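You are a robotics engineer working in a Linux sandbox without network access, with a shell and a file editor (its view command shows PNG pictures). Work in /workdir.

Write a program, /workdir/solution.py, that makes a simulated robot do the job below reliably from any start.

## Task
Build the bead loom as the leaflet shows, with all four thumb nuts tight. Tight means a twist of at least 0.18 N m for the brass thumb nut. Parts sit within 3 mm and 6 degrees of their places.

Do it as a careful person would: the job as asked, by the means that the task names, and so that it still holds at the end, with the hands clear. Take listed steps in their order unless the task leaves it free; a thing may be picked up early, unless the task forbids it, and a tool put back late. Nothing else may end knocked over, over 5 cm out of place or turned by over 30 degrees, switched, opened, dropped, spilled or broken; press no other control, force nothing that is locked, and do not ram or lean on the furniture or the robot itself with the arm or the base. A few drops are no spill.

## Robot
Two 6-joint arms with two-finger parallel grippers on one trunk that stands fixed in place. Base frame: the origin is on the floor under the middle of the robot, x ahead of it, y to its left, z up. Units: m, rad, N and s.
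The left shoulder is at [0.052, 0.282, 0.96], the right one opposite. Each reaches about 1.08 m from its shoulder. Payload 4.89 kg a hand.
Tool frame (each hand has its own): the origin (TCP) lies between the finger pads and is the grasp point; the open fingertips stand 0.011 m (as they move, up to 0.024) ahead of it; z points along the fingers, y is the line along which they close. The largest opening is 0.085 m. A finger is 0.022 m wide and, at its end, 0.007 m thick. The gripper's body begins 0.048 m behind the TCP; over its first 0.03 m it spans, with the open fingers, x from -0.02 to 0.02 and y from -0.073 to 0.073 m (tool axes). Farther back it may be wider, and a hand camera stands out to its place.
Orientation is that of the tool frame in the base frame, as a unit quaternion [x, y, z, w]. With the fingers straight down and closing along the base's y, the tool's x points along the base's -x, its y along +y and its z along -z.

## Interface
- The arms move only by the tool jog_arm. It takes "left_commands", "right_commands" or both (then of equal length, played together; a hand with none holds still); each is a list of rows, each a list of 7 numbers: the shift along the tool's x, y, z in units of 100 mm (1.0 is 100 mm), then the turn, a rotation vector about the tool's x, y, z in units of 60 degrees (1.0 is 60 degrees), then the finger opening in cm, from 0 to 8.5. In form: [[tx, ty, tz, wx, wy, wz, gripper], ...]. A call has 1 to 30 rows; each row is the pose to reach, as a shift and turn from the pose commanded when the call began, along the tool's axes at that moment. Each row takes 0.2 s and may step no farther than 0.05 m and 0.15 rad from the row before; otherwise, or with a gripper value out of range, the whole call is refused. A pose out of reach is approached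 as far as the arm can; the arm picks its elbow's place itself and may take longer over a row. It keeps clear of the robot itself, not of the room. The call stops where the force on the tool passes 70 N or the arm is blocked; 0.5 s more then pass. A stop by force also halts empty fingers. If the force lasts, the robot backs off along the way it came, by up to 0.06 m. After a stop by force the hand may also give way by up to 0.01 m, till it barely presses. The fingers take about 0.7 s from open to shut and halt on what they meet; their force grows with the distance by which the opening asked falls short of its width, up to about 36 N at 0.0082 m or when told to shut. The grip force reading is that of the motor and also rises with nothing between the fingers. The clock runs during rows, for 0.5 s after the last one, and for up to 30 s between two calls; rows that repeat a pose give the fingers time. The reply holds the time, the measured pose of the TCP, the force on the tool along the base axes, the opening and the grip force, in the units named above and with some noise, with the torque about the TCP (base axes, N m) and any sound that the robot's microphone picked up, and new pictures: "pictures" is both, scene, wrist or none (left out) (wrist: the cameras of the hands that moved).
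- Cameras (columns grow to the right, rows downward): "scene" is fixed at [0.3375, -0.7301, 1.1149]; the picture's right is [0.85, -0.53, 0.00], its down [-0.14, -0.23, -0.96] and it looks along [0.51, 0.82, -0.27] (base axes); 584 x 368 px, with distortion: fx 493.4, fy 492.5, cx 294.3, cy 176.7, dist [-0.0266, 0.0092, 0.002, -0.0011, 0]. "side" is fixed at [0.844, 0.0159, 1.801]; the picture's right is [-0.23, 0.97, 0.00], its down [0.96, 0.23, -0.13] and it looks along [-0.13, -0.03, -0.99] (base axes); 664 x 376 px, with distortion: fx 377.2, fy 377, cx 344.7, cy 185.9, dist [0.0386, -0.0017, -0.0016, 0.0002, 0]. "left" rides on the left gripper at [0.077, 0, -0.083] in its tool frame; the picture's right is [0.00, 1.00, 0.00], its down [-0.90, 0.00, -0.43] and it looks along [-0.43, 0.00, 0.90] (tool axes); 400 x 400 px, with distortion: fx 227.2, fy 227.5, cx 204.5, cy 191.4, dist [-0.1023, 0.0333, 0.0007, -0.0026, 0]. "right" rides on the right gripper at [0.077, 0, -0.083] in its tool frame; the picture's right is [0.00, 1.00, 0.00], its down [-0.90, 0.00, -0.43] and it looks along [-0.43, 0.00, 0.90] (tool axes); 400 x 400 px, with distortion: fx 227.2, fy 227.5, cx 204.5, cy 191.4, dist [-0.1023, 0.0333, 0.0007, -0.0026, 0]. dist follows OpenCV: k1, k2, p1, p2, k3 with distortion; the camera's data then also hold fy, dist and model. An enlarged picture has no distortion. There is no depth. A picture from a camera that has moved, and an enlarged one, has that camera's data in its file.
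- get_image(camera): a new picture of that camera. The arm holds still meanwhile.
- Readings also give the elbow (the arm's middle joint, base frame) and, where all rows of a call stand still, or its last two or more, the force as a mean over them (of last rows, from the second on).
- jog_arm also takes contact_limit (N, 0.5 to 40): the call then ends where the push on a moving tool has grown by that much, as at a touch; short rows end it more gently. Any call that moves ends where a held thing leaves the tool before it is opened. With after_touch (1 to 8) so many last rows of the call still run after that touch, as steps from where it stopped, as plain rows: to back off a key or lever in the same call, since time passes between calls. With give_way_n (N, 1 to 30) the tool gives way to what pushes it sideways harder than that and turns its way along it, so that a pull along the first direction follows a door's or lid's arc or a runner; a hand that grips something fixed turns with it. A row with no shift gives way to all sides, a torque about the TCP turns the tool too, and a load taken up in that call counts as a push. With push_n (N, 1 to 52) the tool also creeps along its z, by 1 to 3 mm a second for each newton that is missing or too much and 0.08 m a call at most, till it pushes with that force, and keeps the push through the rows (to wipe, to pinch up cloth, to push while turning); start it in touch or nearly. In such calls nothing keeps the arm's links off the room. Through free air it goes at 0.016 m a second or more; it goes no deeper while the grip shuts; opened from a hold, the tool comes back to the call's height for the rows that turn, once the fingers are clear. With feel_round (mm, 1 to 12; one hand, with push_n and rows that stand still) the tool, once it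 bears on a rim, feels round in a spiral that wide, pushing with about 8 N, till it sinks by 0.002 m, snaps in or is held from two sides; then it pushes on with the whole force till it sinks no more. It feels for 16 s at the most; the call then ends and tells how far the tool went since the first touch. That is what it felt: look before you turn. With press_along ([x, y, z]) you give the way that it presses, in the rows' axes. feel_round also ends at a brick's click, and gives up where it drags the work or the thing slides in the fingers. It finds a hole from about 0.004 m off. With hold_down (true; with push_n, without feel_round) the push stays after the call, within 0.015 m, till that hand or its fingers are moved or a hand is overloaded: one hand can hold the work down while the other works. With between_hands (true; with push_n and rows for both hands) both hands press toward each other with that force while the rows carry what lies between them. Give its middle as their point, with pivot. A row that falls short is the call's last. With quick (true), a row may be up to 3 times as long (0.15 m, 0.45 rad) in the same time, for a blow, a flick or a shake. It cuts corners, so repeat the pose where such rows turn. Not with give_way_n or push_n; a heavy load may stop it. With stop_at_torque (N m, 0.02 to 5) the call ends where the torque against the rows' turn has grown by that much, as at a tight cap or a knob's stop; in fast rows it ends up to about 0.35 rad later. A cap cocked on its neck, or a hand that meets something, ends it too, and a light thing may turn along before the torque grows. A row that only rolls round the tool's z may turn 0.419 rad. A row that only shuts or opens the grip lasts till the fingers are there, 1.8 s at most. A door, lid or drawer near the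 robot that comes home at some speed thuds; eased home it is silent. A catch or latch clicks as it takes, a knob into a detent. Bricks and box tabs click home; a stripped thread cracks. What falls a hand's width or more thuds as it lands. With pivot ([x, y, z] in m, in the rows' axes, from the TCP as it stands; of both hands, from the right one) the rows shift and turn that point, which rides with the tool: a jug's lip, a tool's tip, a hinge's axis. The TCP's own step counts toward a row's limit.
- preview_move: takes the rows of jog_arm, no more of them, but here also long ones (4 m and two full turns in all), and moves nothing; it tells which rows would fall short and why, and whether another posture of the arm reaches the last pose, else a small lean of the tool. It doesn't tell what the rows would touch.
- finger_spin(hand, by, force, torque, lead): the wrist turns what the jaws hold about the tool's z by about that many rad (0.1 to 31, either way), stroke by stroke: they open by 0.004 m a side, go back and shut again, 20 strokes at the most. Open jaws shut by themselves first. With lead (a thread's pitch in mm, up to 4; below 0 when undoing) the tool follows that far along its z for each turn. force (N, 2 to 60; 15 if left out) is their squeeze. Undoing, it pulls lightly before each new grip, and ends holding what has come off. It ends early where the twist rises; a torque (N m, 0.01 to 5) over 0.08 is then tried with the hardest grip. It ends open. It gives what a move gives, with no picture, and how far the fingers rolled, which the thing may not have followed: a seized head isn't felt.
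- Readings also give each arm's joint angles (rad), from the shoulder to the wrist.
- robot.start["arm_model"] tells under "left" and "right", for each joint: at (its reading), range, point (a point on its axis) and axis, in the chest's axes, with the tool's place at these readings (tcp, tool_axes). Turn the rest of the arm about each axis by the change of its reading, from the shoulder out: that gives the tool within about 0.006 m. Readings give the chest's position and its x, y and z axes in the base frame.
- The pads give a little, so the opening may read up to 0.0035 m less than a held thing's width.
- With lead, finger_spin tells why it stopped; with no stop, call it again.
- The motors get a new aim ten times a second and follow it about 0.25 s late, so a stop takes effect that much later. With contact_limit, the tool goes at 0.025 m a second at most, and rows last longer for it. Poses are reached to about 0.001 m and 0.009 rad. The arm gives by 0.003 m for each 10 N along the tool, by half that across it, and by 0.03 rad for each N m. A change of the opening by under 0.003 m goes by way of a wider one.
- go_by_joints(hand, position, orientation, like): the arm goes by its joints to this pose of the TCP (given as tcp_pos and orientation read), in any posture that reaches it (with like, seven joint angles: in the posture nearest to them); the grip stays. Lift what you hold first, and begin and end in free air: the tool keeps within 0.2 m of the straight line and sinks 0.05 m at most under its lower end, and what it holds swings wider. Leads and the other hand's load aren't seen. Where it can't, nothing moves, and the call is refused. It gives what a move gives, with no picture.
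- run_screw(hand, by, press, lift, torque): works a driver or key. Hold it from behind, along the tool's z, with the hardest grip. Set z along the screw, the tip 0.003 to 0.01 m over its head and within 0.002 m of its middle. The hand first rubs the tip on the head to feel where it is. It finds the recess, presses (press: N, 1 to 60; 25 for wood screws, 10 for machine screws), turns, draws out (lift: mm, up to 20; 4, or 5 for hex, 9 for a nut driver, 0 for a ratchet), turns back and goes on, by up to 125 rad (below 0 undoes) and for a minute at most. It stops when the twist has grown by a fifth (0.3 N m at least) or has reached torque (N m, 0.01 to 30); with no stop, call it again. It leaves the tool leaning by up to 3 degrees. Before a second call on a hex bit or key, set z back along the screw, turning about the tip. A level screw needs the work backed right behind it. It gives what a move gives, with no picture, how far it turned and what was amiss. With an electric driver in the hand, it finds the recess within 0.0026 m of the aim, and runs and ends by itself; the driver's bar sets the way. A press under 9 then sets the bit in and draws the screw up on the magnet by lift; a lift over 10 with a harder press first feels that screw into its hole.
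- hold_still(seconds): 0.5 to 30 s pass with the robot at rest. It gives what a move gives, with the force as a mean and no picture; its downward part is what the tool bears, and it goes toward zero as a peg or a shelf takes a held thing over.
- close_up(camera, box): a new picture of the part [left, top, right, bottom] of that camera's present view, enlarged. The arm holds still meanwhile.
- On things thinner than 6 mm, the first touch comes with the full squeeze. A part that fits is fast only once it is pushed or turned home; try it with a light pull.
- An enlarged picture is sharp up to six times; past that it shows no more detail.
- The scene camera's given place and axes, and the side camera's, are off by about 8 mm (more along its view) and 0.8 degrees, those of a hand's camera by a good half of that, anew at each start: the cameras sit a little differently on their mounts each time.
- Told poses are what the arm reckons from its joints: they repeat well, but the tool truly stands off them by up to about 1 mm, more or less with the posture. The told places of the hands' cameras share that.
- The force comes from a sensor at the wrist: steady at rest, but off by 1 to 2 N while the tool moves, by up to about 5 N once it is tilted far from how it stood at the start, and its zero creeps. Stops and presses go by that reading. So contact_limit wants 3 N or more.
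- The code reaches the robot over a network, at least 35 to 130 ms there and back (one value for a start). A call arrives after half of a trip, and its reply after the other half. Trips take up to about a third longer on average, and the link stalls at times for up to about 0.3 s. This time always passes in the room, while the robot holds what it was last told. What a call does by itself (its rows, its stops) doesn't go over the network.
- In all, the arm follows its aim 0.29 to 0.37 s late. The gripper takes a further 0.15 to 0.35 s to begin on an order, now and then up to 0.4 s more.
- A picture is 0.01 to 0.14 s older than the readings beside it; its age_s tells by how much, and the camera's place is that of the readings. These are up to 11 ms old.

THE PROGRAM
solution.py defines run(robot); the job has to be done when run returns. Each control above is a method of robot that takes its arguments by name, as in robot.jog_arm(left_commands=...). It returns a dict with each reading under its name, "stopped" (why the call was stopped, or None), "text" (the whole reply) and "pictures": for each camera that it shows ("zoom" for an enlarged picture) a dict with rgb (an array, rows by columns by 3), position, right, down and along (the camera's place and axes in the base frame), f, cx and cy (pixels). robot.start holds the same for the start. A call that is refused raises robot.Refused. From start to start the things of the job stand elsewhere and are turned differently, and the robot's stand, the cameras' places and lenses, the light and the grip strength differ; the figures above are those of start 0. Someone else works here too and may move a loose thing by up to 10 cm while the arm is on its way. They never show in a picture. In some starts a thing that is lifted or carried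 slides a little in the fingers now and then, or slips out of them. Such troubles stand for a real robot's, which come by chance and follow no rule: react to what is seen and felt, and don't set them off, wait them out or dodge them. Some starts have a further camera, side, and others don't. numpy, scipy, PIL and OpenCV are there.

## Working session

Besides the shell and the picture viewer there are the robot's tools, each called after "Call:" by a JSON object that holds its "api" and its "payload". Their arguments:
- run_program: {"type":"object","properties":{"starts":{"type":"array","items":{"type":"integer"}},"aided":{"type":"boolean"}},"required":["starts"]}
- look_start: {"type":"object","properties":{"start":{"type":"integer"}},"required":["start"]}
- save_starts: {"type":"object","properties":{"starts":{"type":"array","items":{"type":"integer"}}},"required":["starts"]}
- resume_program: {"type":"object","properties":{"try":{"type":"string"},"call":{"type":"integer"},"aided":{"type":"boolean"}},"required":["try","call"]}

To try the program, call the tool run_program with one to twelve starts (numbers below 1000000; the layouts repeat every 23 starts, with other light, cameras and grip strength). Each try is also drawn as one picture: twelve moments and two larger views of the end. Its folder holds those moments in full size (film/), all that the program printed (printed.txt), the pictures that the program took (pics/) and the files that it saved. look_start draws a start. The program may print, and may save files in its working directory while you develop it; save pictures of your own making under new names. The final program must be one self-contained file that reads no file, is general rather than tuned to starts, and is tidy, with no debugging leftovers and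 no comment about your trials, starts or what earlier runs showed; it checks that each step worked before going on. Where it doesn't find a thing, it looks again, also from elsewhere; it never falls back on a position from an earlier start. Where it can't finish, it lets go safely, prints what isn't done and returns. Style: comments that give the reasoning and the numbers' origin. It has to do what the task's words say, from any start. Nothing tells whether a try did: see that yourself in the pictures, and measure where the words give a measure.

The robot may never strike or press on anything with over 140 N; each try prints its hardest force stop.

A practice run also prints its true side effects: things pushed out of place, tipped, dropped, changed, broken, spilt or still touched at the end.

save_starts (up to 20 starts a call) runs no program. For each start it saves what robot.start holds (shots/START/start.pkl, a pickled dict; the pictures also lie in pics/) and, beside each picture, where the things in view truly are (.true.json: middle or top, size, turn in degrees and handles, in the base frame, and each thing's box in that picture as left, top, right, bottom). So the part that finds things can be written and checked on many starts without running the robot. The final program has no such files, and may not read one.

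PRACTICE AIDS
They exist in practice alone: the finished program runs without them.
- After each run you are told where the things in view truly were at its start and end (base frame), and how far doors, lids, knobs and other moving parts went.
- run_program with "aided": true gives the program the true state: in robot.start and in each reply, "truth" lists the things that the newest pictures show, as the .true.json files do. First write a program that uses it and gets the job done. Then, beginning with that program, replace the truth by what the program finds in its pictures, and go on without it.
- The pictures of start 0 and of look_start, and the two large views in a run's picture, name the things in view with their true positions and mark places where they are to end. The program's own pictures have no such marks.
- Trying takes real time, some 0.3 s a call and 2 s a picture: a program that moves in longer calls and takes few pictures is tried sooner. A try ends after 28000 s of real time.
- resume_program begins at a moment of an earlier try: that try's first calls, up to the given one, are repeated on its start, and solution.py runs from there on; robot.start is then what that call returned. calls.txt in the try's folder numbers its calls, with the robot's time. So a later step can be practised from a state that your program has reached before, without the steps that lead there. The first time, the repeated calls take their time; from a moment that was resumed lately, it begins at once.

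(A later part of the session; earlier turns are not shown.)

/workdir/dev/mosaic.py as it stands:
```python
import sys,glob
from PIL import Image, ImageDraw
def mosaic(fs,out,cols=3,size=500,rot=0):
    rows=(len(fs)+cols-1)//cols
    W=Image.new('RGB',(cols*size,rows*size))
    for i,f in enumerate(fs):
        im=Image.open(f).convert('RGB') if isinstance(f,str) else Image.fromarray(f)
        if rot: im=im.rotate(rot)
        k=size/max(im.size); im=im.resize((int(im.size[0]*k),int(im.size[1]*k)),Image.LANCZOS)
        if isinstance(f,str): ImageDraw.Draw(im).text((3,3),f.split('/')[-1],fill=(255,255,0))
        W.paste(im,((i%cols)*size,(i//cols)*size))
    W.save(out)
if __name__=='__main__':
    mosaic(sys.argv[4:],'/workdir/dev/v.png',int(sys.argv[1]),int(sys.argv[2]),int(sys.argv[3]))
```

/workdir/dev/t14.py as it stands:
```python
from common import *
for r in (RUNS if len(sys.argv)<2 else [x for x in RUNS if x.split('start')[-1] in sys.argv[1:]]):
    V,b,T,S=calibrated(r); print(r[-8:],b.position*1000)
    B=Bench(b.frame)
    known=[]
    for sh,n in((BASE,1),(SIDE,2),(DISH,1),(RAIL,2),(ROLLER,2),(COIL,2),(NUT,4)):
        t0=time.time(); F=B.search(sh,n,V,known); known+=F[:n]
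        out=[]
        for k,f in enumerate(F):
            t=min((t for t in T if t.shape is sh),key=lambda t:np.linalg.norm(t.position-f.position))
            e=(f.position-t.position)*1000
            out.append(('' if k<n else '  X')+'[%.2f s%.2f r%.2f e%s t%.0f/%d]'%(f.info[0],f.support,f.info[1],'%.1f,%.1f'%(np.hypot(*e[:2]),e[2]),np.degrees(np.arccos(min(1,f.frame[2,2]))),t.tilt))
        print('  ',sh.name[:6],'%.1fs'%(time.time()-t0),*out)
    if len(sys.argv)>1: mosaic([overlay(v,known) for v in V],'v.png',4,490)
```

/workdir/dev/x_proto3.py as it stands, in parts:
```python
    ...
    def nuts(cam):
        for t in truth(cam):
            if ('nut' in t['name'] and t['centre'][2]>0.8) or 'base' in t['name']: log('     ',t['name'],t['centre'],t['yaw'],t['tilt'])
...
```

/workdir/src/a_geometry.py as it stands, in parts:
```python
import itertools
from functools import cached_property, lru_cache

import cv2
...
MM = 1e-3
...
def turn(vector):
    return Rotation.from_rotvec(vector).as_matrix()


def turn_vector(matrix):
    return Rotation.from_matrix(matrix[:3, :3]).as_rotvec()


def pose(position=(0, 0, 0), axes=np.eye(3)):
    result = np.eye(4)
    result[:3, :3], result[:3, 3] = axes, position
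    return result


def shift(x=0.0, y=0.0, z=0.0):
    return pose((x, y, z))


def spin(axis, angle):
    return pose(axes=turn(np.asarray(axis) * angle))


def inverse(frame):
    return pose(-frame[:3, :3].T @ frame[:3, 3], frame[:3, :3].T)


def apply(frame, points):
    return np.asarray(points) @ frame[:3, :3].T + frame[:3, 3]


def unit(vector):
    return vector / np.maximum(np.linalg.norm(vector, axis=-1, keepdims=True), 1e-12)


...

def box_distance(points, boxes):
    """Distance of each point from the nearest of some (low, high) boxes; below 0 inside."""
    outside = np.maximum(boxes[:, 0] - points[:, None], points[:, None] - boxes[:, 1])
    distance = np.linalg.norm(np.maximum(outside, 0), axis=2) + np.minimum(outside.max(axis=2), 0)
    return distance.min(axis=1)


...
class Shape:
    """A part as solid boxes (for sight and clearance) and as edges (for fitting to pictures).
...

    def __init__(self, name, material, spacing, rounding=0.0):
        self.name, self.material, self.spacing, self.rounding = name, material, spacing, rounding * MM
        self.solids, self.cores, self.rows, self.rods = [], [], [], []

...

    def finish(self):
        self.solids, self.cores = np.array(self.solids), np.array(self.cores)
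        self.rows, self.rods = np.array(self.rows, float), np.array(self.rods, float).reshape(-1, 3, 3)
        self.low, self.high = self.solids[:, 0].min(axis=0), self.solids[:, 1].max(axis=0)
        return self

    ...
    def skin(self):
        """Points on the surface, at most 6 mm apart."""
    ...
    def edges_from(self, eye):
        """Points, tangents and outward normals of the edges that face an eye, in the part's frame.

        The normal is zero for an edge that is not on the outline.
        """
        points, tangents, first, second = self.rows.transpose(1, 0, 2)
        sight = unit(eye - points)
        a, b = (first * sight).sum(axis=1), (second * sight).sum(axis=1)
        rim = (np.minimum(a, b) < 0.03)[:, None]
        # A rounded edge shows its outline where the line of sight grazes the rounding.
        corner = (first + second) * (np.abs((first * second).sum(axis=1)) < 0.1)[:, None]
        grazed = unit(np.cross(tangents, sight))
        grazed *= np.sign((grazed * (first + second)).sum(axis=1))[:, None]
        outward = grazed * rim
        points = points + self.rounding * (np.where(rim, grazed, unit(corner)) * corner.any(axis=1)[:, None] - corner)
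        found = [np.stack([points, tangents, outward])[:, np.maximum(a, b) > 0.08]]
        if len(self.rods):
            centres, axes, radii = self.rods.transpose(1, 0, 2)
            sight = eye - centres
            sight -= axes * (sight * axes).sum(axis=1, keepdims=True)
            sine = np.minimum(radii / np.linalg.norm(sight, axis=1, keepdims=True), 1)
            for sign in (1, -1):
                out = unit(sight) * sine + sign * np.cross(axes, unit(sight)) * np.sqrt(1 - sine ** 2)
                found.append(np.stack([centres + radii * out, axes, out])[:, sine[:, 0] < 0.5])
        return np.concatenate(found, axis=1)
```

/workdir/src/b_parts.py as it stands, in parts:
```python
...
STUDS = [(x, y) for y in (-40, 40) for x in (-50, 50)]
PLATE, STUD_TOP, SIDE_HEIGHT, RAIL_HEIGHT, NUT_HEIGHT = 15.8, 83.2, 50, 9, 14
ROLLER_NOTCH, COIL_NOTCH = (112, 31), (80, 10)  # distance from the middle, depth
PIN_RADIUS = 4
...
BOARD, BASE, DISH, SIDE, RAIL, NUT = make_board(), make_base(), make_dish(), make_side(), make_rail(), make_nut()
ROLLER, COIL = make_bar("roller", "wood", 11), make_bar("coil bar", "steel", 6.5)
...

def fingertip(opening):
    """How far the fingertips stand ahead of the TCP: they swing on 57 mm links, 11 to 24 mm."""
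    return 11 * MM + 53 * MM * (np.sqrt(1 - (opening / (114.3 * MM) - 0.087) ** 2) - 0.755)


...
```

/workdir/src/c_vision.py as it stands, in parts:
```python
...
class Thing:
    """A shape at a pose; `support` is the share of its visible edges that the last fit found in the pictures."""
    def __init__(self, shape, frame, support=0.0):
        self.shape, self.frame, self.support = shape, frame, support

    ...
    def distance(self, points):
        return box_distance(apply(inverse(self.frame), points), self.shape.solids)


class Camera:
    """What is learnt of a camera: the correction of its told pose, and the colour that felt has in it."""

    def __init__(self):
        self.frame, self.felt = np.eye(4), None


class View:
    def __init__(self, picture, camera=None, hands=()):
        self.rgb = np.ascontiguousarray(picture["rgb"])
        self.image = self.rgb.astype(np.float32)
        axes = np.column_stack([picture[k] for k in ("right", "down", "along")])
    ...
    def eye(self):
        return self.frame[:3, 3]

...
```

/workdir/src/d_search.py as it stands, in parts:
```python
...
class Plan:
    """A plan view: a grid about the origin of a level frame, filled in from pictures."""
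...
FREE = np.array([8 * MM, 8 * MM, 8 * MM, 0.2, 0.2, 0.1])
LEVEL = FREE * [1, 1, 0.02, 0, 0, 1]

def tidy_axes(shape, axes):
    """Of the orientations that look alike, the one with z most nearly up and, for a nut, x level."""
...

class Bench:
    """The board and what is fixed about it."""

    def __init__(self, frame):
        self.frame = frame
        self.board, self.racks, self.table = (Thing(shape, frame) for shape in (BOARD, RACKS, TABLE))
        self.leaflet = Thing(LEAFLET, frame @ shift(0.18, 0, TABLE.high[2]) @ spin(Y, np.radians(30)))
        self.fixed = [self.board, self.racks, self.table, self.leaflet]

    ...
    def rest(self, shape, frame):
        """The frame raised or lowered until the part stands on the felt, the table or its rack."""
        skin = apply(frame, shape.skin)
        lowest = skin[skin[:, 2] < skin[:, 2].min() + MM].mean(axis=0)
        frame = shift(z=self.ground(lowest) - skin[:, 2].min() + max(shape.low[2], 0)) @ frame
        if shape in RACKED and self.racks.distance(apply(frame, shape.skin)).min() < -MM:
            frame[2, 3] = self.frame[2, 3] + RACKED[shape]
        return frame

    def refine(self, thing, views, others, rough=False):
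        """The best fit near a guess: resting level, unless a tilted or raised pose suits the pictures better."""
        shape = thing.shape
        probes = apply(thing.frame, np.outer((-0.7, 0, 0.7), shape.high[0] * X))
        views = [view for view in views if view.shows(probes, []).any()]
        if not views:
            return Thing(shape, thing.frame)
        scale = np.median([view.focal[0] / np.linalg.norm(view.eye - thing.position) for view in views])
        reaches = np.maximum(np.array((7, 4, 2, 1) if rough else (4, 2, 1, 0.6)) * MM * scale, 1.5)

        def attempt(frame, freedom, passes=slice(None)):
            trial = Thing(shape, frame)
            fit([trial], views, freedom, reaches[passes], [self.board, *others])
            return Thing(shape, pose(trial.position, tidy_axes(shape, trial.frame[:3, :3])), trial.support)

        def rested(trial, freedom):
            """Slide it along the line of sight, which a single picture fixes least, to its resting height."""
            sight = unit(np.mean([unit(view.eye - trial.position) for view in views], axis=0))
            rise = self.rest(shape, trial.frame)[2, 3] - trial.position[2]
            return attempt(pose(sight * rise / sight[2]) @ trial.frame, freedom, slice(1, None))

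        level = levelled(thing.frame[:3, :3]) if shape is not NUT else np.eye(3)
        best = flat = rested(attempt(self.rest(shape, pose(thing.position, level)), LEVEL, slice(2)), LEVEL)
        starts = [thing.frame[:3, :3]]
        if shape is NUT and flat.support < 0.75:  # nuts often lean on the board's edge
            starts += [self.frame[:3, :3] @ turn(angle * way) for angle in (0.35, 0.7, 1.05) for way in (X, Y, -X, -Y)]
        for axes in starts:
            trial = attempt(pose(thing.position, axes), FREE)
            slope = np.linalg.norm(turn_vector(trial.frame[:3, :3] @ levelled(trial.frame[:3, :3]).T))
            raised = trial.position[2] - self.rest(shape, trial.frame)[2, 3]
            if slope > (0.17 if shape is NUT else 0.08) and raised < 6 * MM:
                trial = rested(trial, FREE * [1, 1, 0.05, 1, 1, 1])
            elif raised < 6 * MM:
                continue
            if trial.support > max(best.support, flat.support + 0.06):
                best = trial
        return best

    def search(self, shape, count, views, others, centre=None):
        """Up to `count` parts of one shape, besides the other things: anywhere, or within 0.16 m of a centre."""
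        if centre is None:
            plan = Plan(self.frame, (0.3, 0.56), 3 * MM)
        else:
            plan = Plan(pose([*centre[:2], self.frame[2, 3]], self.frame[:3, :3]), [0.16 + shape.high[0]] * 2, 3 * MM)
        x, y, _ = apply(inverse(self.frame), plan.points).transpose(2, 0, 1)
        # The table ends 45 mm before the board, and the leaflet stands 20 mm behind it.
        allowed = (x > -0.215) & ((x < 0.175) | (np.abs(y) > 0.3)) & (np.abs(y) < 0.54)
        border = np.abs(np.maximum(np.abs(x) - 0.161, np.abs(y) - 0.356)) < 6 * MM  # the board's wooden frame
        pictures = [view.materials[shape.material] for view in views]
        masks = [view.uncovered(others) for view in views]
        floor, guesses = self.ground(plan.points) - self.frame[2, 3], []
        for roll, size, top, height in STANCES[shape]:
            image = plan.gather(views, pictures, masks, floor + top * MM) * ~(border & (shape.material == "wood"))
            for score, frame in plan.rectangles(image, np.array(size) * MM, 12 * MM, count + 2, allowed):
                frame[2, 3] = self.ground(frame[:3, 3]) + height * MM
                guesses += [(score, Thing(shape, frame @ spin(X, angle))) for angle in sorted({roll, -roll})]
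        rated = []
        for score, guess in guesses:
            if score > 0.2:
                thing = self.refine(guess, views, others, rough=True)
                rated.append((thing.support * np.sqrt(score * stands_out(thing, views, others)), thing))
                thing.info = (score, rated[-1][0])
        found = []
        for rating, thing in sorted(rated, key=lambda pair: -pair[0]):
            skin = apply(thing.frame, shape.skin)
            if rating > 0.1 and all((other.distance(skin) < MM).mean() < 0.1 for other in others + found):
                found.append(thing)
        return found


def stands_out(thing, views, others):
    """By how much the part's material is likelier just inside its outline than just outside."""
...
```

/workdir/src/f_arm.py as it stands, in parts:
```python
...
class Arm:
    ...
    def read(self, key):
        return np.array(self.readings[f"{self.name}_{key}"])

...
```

View /workdir/runs/011_start18/film.png

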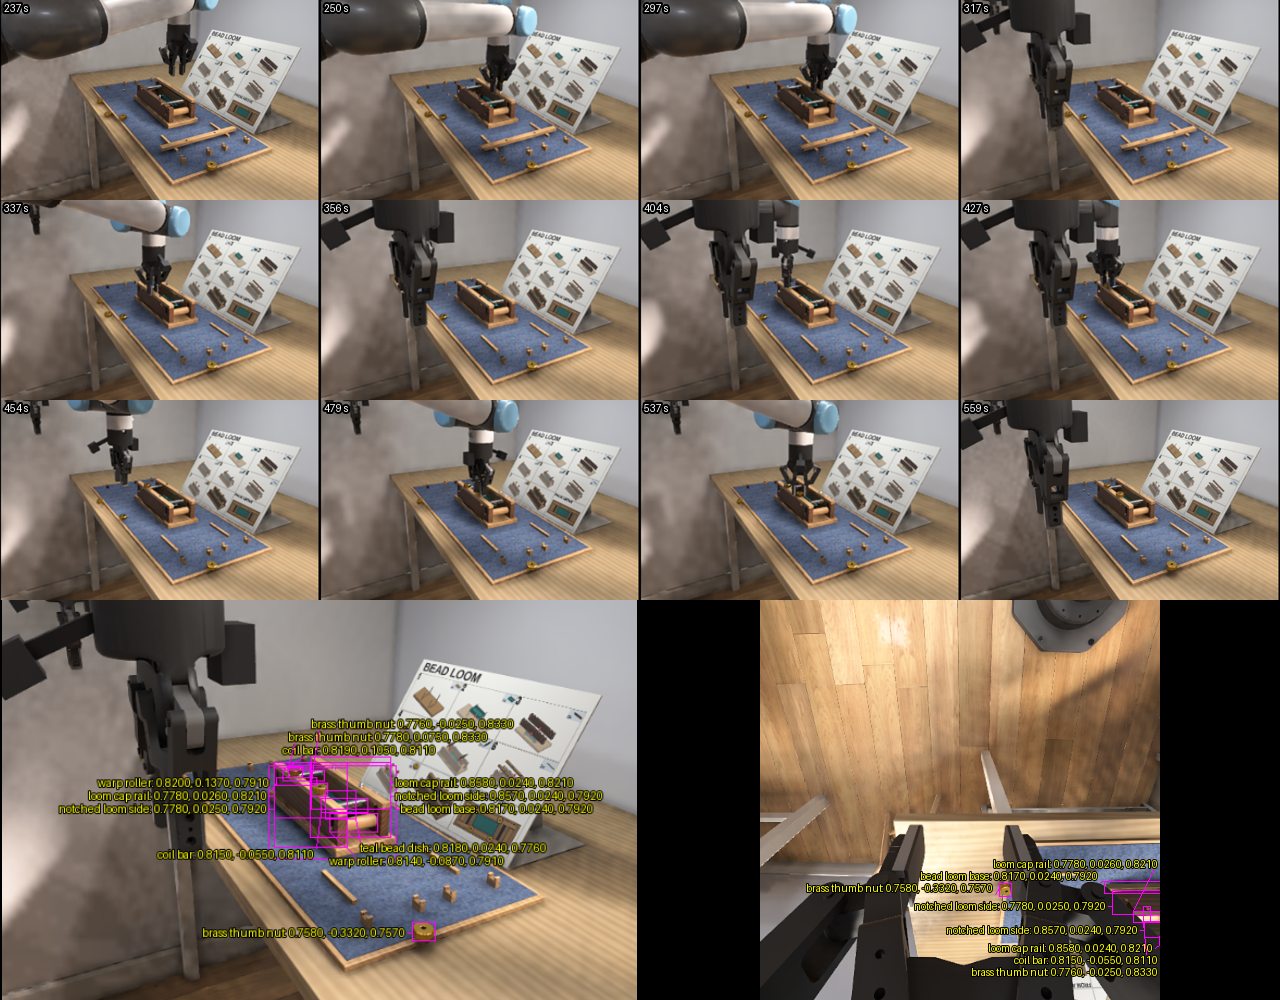

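```bash
cd /workdir; f=$(ls runs/00[2-6]*/pics/*zoom*.json | head -40); for x in $(echo $f | cut -d' ' -f1,5,9); do echo $x; cat $x; echo; done; ls runs/005_start18/pics | head -30; cat runs/005_start18/calls.txt | head -20 | cut -c1-200
```

```text
runs/002_start0/pics/001_zoom.json
{"position": [0.3375, -0.7301, 1.1149], "right": [0.8507, -0.5256, 0.0], "down": [-0.1434, -0.232, -0.9621], "along": [0.5057, 0.8185, -0.2728], "f": 1010.5, "cx": 21.9, "cy": 221.3, "age_s": 0.038}
runs/002_start0/pics/005_zoom.json
{"position": [0.3375, -0.7301, 1.1149], "right": [0.8507, -0.5256, 0.0], "down": [-0.1434, -0.232, -0.9621], "along": [0.5057, 0.8185, -0.2728], "f": 1823.1, "cx": -286.2, "cy": 137.4, "age_s": 0.02}
runs/002_start0/pics/009_zoom.json
{"position": [0.3375, -0.7301, 1.1149], "right": [0.8507, -0.5256, 0.0], "down": [-0.1434, -0.232, -0.9621], "along": [0.5057, 0.8185, -0.2728], "f": 1431.4, "cx": 12.3, "cy": -115.3, "age_s": 0.032}
000_left.json
000_left.png
000_right.json
000_right.png
000_scene.json
000_scene.png
000_side.json
000_side.png
018_left.json
018_left.png
023_left.json
023_left.png
026_side.json
026_side.png
027_zoom.json
027_zoom.png
030_side.json
030_side.png
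036_side.json
036_side.png
038_left.json
038_left.png
041_left.json
041_left.png
043_left.json
043_left.png
045_left.json
045_left.png
048_left.json
048_left.png
1 0.1 s preview_move
2 0.1 s preview_move
3 0.2 s preview_move
4 2.8 s jog_arm
5 3.9 s hold_still
6 4.9 s hold_still
7 6.0 s hold_still
8 7.0 s jog_arm
9 7.9 s jog_arm
10 8.8 s jog_arm
11 9.8 s jog_arm
12 10.7 s jog_arm
13 11.6 s jog_arm
14 12.6 s jog_arm
15 14.1 s jog_arm
16 14.2 s get_image
17 16.1 s jog_arm
18 17.6 s jog_arm
19 18.7 s hold_still
20 18.8 s get_image
```

```bash
cd /workdir; python3 - <<'E'
p='src/a_geometry.py'; s=open(p).read()
s=s.replace("import itertools\nfrom functools","import itertools\nfrom collections import namedtuple\nfrom functools")
s=s.replace('''    def __init__(self, name, material, spacing, rounding=0.0):
        self.name, self.material, self.spacing, self.rounding = name, material, spacing, rounding * MM
''','''    def __init__(self, name, material, spacing):
        self.name, self.material, self.spacing = name, material, spacing
''')
a=s.index("        # A rounded edge shows its outline"); b=s.index("        found = [np.stack([points, tangents, outward])")
s=s[:a]+'''        outward = unit(np.cross(tangents, sight)) * rim
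        outward *= np.sign((outward * (first + second)).sum(axis=1))[:, None]
'''+s[b:]
s=s.replace('''    def finish(self):
''','''    def add(self, other, frame, edges=True):
        """Take in another shape, placed with its axes along ours."""
        self.solids += list(np.sort(apply(frame, other.solids), axis=1))
        self.cores += list(np.sort(apply(frame, other.cores), axis=1))
        if edges:
            self.rows += [[apply(frame, row[0]), *row[1:] @ frame[:3, :3].T] for row in other.rows]
            self.rods += [[apply(frame, centre), frame[:3, :3] @ axis, radius] for centre, axis, radius in other.rods]

    def finish(self):
''')
s=s.replace('''def spin(axis, angle):''','''def at_height(frame, z):
    return shift(z=z - frame[2, 3]) @ frame


def spin(axis, angle):''')
s=s.replace('''def box_distance(points, boxes):''','''def gap(frame, other):
    """Distance and angle between two poses."""
    step = inverse(frame) @ other
    return np.linalg.norm(step[:3, 3]), np.linalg.norm(turn_vector(step))


def box_distance(points, boxes):''')
open(p,'w').write(s)

p='src/b_parts.py'; s=open(p).read()
s=s.replace("ROLLER_NOTCH, COIL_NOTCH = (112, 31), (80, 10)","ROLLER_NOTCH, COIL_NOTCH = (112, 30), (80, 10)")
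s=s.replace('''def fingertip(opening):''','''# Where a part belongs on the base, and how far above that it can first touch the loom on its way in.
Place = namedtuple("Place", "shape frame entry")


def make_places():
    """The places in the leaflet's order: dish, sides, rollers, coil bars, cap rails, nuts."""
    top, across = PLATE + SIDE_HEIGHT, spin(Z, np.pi / 2)

    def place(shape, x, y, z, entry):
        return Place(shape, shift(x * MM, y * MM, z * MM) @ (across if shape in (ROLLER, COIL) else np.eye(4)), entry * MM)

    places = [place(DISH, 0, 0, PLATE + 9, 7)]
    places += [place(SIDE, 0, y, PLATE + SIDE_HEIGHT / 2, STUD_TOP - PLATE) for y in (-40, 40)]
    for shape, (x, depth) in ((ROLLER, ROLLER_NOTCH), (COIL, COIL_NOTCH)):
        entry = depth - PIN_RADIUS + shape.high[2] / MM
        places += [place(shape, x * sign, 0, top - depth + PIN_RADIUS, entry) for sign in (-1, 1)]
    places += [place(RAIL, 0, y, top + RAIL_HEIGHT / 2, STUD_TOP - top) for y in (-40, 40)]
    top += RAIL_HEIGHT
    return places + [place(NUT, x, y, top + NUT_HEIGHT / 2, STUD_TOP - top) for x, y in STUDS]


PLACES = make_places()


@lru_cache(maxsize=None)
def make_loom(filled):
    """The base with the parts in these places. The dish and the bars have play, so they lend it no edges."""
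    loom = Shape("loom", "wood", 6)
    loom.add(BASE, np.eye(4))
    for shape, frame, _ in (PLACES[index] for index in filled):
        loom.add(shape, frame, edges=shape not in (DISH, ROLLER, COIL))
    return loom.finish()


def fingertip(opening):''')
open(p,'w').write(s)

p='src/c_vision.py'; s=open(p).read()
s=s.replace('''        self.frame, self.felt = np.eye(4), None
''','''        self.frame, self.felt = np.eye(4), None

    def learn_felt(self, views):
        blueness = np.concatenate([view.blueness for view in views])
        colours = np.concatenate([view.colours for view in views])
        self.felt = np.median(colours[blueness > np.percentile(blueness, 95) - 0.12], axis=0)
''')
s=s.replace('''        return box_distance(apply(inverse(self.frame), points), self.shape.solids)
''','''        return box_distance(apply(inverse(self.frame), points), self.shape.solids)

    def room(self, obstacles, enough=0.02):
        """The least distance to any of the obstacles, up to `enough`; below 0 where they overlap."""
        least = enough
        for other in obstacles:
            points = apply(inverse(other.frame) @ self.frame, self.shape.skin)
            near = ((points > other.shape.low - least) & (points < other.shape.high + least)).all(axis=1)
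            if near.any():
                least = min(least, box_distance(points[near], other.shape.solids).min())
            if least < 0:
                break
        return least
''')
open(p,'w').write(s)

p='src/d_search.py'; s=open(p).read()
s=s.replace("LEVEL = FREE * [1, 1, 0.02, 0, 0, 1]","LEVEL = FREE * [1, 1, 0, 0, 0, 1]\nLEANS = {NUT: (0.35, 0.7, 1.05), DISH: (0.2,)}  # tilts to try for what may lean on the board's edge")
s=s.replace('''        starts = [thing.frame[:3, :3]]
        if shape is NUT and flat.support < 0.75:  # nuts often lean on the board's edge
            starts += [self.frame[:3, :3] @ turn(angle * way) for angle in (0.35, 0.7, 1.05) for way in (X, Y, -X, -Y)]
        for axes in starts:
            trial = attempt(pose(thing.position, axes), FREE)
''','''        starts = [thing.frame]
        for angle, way in itertools.product(LEANS.get(shape, ()) if flat.support < 0.75 else (), (X, Y, -X, -Y)):
            axes = tidy_axes(shape, turn(angle * self.frame[:3, :3] @ way) @ flat.frame[:3, :3])
            starts.append(self.rest(shape, pose(flat.position, axes)))
        for frame in starts:
            trial = attempt(frame, FREE)
''')
s=s.replace("trial = rested(trial, FREE * [1, 1, 0.05, 1, 1, 1])","trial = rested(trial, FREE * [1, 1, 0.03, 1, 1, 1])")
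s=s.replace('''        return Thing(shape, thing.frame)
        scale''','''        return Thing(shape, thing.frame)
        scale''')
s=s.replace('''        scale = np.median([view.focal[0] / np.linalg.norm(view.eye - thing.position) for view in views])
        reaches = np.maximum(np.array((7, 4, 2, 1) if rough else (4, 2, 1, 0.6)) * MM * scale, 1.5)
''','''        reaches = pixel_reaches(thing, views, (7, 4, 2, 1) if rough else (4, 2, 1, 0.6))
''')
s=s.replace('''                rated.append((thing.support * np.sqrt(score * stands_out(thing, views, others)), thing))
                thing.info = (score, rated[-1][0])
''','''                rated.append((thing.support * np.sqrt(score * stands_out(thing, views, others)), thing))
''')
s=s.replace('''            if rating > 0.1 and all((other.distance(skin) < MM).mean() < 0.1 for other in others + found):
                found.append(thing)
        return found
''','''            if rating > 0.2 and all((other.distance(skin) < MM).mean() < 0.1 for other in others + found):
                found.append(thing)
        return found[:count]
''')
s=s.replace('''    def search(self, shape, count, views, others, centre=None):
        """Up to `count` parts of one shape, besides the other things: anywhere, or within 0.16 m of a centre."""
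        if centre is None:
            plan = Plan(self.frame, (0.3, 0.56), 3 * MM)
        else:
            plan = Plan(pose([*centre[:2], self.frame[2, 3]], self.frame[:3, :3]), [0.16 + shape.high[0]] * 2, 3 * MM)
''','''    def search(self, shape, count, views, others):
        """Up to `count` parts of one shape, besides the other things, on the board or the table round it."""
        plan = Plan(self.frame, (0.3, 0.56), 3 * MM)
''')
s=s.replace('''class Bench:''','''def pixel_reaches(thing, views, millimetres):
    scale = np.median([view.focal[0] / np.linalg.norm(view.eye - thing.position) for view in views])
    return np.maximum(np.array(millimetres) * MM * scale, 1.5)


class Bench:''')
s=s.replace('''        lowest = skin[skin[:, 2] < skin[:, 2].min() + MM].mean(axis=0)
''','''        lowest = skin[skin[:, 2] < skin[:, 2].min() + MM].mean(axis=0)
''')
open(p,'w').write(s)
E
cd dev; sed -i 's/        cams\[h\].felt=.*/        cams[h].learn_felt(W)/' common.py; sed -i "s/'\[%.2f s%.2f r%.2f e%s t%.0f\/%d\]'%(f.info\[0\],f.support,f.info\[1\],/'[s%.2f e%s t%.0f\/%d]'%(f.support,/" t14.py; python3 t14.py | cut -c1-200
```

```text
2_start1 [855.81  29.59 748.79]
   base 1.0s [s0.70 e0.9,-1.0 t0/0]
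   side 2.0s [s0.82 e0.9,0.1 t0/0] [s0.88 e0.6,0.2 t0/0]
   dish 0.3s [s0.85 e1.5,-0.8 t0/0]
   rail 0.7s [s0.93 e1.2,-0.4 t0/0] [s0.89 e1.2,-0.3 t0/0]
   roller 0.4s [s0.78 e0.9,-1.0 t0/0] [s0.80 e1.0,-0.4 t0/0]
   coil b 0.4s [s0.74 e1.0,-1.1 t0/0] [s0.76 e1.1,-0.6 t0/0]
   nut 1.2s [s0.81 e0.7,1.0 t12/0] [s0.81 e1.6,-1.2 t0/0] [s0.89 e1.2,-1.4 t0/0] [s0.81 e1.0,-1.8 t0/0]
_start11 [860.16  73.31 749.29]
   base 1.0s [s0.76 e1.2,-0.5 t0/0]
   side 2.0s [s0.92 e0.8,-0.9 t0/0] [s0.88 e0.7,-0.5 t0/0]
   dish 0.3s [s0.87 e0.9,-1.3 t0/0]
   rail 0.7s [s0.87 e1.3,-0.9 t0/0] [s0.75 e1.4,-1.0 t0/0]
   roller 0.4s [s0.77 e0.3,-1.4 t0/0] [s0.70 e0.3,-1.8 t0/0]
   coil b 0.5s [s0.63 e1.4,-0.8 t0/0] [s0.43 e6.8,-2.6 t0/0]
   nut 1.7s [s0.82 e0.8,-1.2 t0/0] [s0.77 e0.9,1.0 t19/23] [s0.79 e1.5,-1.3 t0/0] [s0.62 e2.1,-0.6 t24/51]
_start17 [810.25  72.91 749.37]
   base 1.0s [s0.76 e1.5,-0.6 t0/0]
   side 1.7s [s0.89 e1.0,-1.0 t0/0] [s0.82 e0.9,-0.4 t0/0]
   dish 0.4s [s0.56 e3.6,0.4 t10/11]
   rail 0.7s [s0.87 e1.7,-0.0 t0/0] [s0.89 e1.7,-0.1 t0/0]
   roller 0.4s [s0.75 e0.7,-1.4 t0/0] [s0.66 e1.0,-1.5 t0/0]
   coil b 0.3s [s0.52 e0.7,-0.8 t0/0] [s0.46 e6.1,-2.5 t0/0]
   nut 1.3s [s0.91 e1.4,-1.6 t0/0] [s0.85 e1.1,-1.4 t0/0] [s0.85 e2.3,-1.3 t0/0] [s0.61 e1.8,2.5 t49/54]
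2_start2 [625.68 520.12 749.01]
   base 1.0s [s0.84 e0.1,-0.4 t0/0]
   side 2.0s [s0.94 e0.6,-0.4 t0/0] [s0.96 e0.7,-0.4 t0/0]
   dish 0.3s [s0.90 e0.1,-1.3 t0/0]
   rail 0.7s [s0.96 e0.9,-0.4 t0/0] [s0.85 e0.9,-0.7 t0/0]
   roller 0.4s [s0.78 e0.5,-1.2 t0/0] [s0.81 e0.2,-1.0 t0/0]
   coil b 0.5s [s0.76 e0.8,-1.4 t0/0] [s0.66 e0.8,-1.9 t0/0]
   nut 0.4s [s0.87 e0.1,-0.6 t0/0] [s0.90 e0.4,-1.6 t0/0] [s0.84 e1.3,-1.1 t0/0] [s0.88 e0.4,-1.1 t0/0]
2_start5 [858.93 -24.48 748.73]
   base 1.0s [s0.79 e0.3,1.1 t0/0]
   side 1.7s [s0.91 e0.8,0.4 t90/90] [s0.93 e0.5,0.4 t0/0]
   dish 0.7s [s0.81 e0.7,-0.9 t12/13]
   rail 0.8s [s0.91 e1.1,1.4 t0/0] [s0.87 e1.1,0.1 t0/0]
   roller 0.5s [s0.86 e0.3,-0.5 t0/0] [s0.84 e0.3,-0.3 t0/0]
   coil b 0.4s [s0.72 e1.0,-1.1 t0/0] [s0.52 e3.6,-2.5 t0/0]
   nut 1.4s [s0.82 e1.4,1.0 t22/22] [s0.85 e1.1,-1.9 t0/0] [s0.82 e0.7,0.3 t0/0] [s0.80 e0.5,0.3 t0/0]
2_start7 [860.32  22.51 749.82]
   base 1.1s [s0.82 e1.6,-0.8 t0/0]
   side 1.8s [s0.89 e0.9,-0.9 t0/0] [s0.87 e0.8,-0.9 t0/0]
   dish 0.3s [s0.90 e1.2,-2.1 t0/0]
   rail 0.8s [s0.95 e2.0,-0.4 t0/0] [s0.83 e2.1,-0.1 t0/0]
   roller 0.4s [s0.79 e0.3,-0.9 t0/0] [s0.73 e0.4,-0.5 t0/0]
   coil b 0.4s [s0.61 e2.6,-1.0 t0/0] [s0.47 e6.8,-2.9 t0/0]
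   nut 2.1s [s0.96 e1.4,-2.8 t0/0] [s0.82 e0.8,-2.0 t0/0] [s0.56 e0.9,-6.8 t0/56] [s0.53 e1.2,-6.7 t0/63]
2_start9 [860.34  74.91 749.09]
   base 1.1s [s0.81 e0.6,0.3 t0/0]
   side 1.7s [s0.93 e0.7,-0.2 t0/0] [s0.80 e0.1,-0.4 t90/90]
   dish 0.3s [s0.87 e0.9,-0.7 t0/0]
   rail 0.8s [s0.95 e0.4,0.4 t0/0] [s0.93 e0.5,-0.1 t0/0]
   roller 0.4s [s0.78 e0.2,-0.9 t0/0] [s0.71 e0.5,-1.0 t0/0]
   coil b 0.4s [s0.54 e1.2,-0.3 t0/0] [s0.54 e3.1,-2.7 t0/0]
   nut 1.3s [s0.95 e0.2,-2.0 t0/0] [s0.86 e0.6,-0.6 t0/0] [s0.85 e0.7,-1.5 t0/0] [s0.70 e1.8,2.1 t49/47]
_start13 [861.55 124.68 750.21]
   base 1.1s [s0.82 e1.1,1.2 t0/0]
   side 1.8s [s0.90 e0.9,0.7 t90/90] [s0.90 e1.0,-0.3 t0/0]
   dish 0.8s [s0.89 e1.5,-0.7 t0/0]
   rail 0.8s [s0.93 e1.4,0.9 t0/0] [s0.91 e1.3,1.0 t0/0]
   roller 0.5s [s0.70 e0.7,-1.1 t0/0] [s0.74 e1.0,-1.0 t0/0]
   coil b 0.4s [s0.64 e1.6,-1.3 t0/0] [s0.53 e2.6,-0.0 t0/0]
   nut 0.5s [s0.80 e0.8,1.0 t0/0] [s0.80 e3.2,-1.7 t0/0] [s0.81 e1.6,-0.1 t0/0] [s0.80 e1.4,-0.3 t0/0]
```

```bash
cd /workdir/dev; sed -i '/^LEVEL=/d' common.py; python3 t14.py | cut -c1-200 | grep -v "side\|rail"
```

```text
2_start1 [855.81  29.59 748.79]
   base 1.0s [s0.70 e0.9,-1.2 t0/0]
   dish 0.3s [s0.83 e1.4,-1.2 t0/0]
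   roller 0.4s [s0.76 e0.7,-1.2 t0/0] [s0.80 e1.3,-1.2 t0/0]
   coil b 0.4s [s0.74 e1.0,-1.2 t0/0] [s0.76 e1.3,-1.2 t0/0]
   nut 1.2s [s0.81 e0.7,1.0 t12/0] [s0.81 e1.6,-1.2 t0/0] [s0.89 e1.1,-1.2 t0/0] [s0.83 e1.2,-1.2 t0/0]
_start11 [860.16  73.31 749.29]
   base 1.0s [s0.76 e1.2,-0.7 t0/0]
   dish 0.6s [s0.59 e2.3,-0.7 t0/0]
   roller 0.4s [s0.76 e0.2,-0.7 t0/0] [s0.70 e0.8,-0.7 t0/0]
   coil b 0.5s [s0.62 e1.4,-0.7 t0/0] [s0.36 e6.3,-0.7 t0/0]
   nut 2.7s [s0.74 e1.4,1.5 t8/0] [s0.77 e1.0,1.3 t21/23] [s0.77 e1.6,-0.7 t0/0] [s0.62 e2.2,-0.6 t24/51]
_start17 [810.25  72.91 749.37]
   base 1.1s [s0.76 e1.5,-0.6 t0/0]
   dish 0.4s [s0.57 e3.7,0.4 t10/11]
   roller 0.5s [s0.74 e0.9,-0.6 t0/0] [s0.65 e1.6,-0.6 t0/0]
   coil b 0.4s [s0.54 e0.9,-0.6 t0/0] [s0.43 e6.2,-0.6 t0/0]
   nut 1.5s [s0.86 e1.2,-0.6 t0/0] [s0.80 e1.2,-0.6 t0/0] [s0.84 e2.1,-0.6 t0/0] [s0.61 e1.8,2.5 t49/54]
2_start2 [625.68 520.12 749.01]
   base 1.1s [s0.84 e0.2,-1.0 t0/0]
   dish 0.3s [s0.90 e0.1,-1.0 t0/0]
   roller 0.4s [s0.77 e0.5,-1.0 t0/0] [s0.81 e0.2,-1.0 t0/0]
   coil b 0.6s [s0.74 e1.0,-1.0 t0/0] [s0.64 e0.8,-1.0 t0/0]
   nut 0.4s [s0.91 e0.6,-1.0 t0/0] [s0.86 e0.2,-1.0 t0/0] [s0.85 e1.4,-1.0 t0/0] [s0.88 e0.4,-1.0 t0/0]
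2_start5 [858.93 -24.48 748.73]
   base 1.1s [s0.70 e0.5,-1.3 t0/0]
   dish 0.7s [s0.80 e0.7,-1.0 t12/13]
   roller 0.5s [s0.85 e0.4,-1.3 t0/0] [s0.83 e0.5,-1.3 t0/0]
   coil b 0.4s [s0.72 e0.9,-1.3 t0/0] [s0.50 e3.1,-1.3 t0/0]
   nut 2.4s [s0.87 e1.2,-1.3 t0/0] [s0.82 e1.4,1.0 t22/22] [s0.75 e0.9,-1.3 t0/0] [s0.73 e0.4,-1.3 t0/0]
2_start7 [860.32  22.51 749.82]
   base 1.0s [s0.82 e1.4,-0.2 t0/0]
   dish 0.3s [s0.85 e1.0,-0.2 t0/0]
   roller 0.4s [s0.77 e0.2,-0.2 t0/0] [s0.70 e0.6,-0.2 t0/0]
   coil b 0.4s [s0.65 e2.3,-0.2 t0/0] [s0.46 e5.5,-0.2 t0/0]
   nut 2.2s [s0.81 e1.1,-0.2 t0/0] [s0.77 e0.7,-0.2 t0/0] [s0.64 e0.9,2.3 t58/56] [s0.58 e1.2,2.3 t65/63]
2_start9 [860.34  74.91 749.09]
   base 1.1s [s0.81 e0.8,-0.9 t0/0]
   dish 0.3s [s0.87 e0.9,-0.9 t0/0]
   roller 0.4s [s0.78 e0.2,-0.9 t0/0] [s0.71 e0.6,-0.9 t0/0]
   coil b 0.4s [s0.57 e1.7,-0.9 t0/0] [s0.50 e2.4,-0.9 t0/0]
   nut 1.4s [s0.87 e0.2,-0.9 t0/0] [s0.86 e0.6,-0.9 t0/0] [s0.84 e0.8,-0.9 t0/0] [s0.70 e1.8,2.1 t50/47]
_start13 [861.55 124.68 750.21]
   base 1.1s [s0.80 e1.5,0.2 t0/0]
   dish 1.1s [s0.72 e3.5,0.2 t0/0]
   roller 0.5s [s0.70 e0.8,0.2 t0/0] [s0.74 e1.2,0.2 t0/0]
   coil b 0.4s [s0.55 e2.2,0.2 t0/0] [s0.62 e1.5,0.2 t0/0]
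   nut 0.4s [s0.83 e1.8,0.2 t0/0] [s0.78 e0.8,0.2 t0/0] [s0.79 e1.6,0.2 t0/0] [s0.80 e1.4,0.2 t0/0]
```

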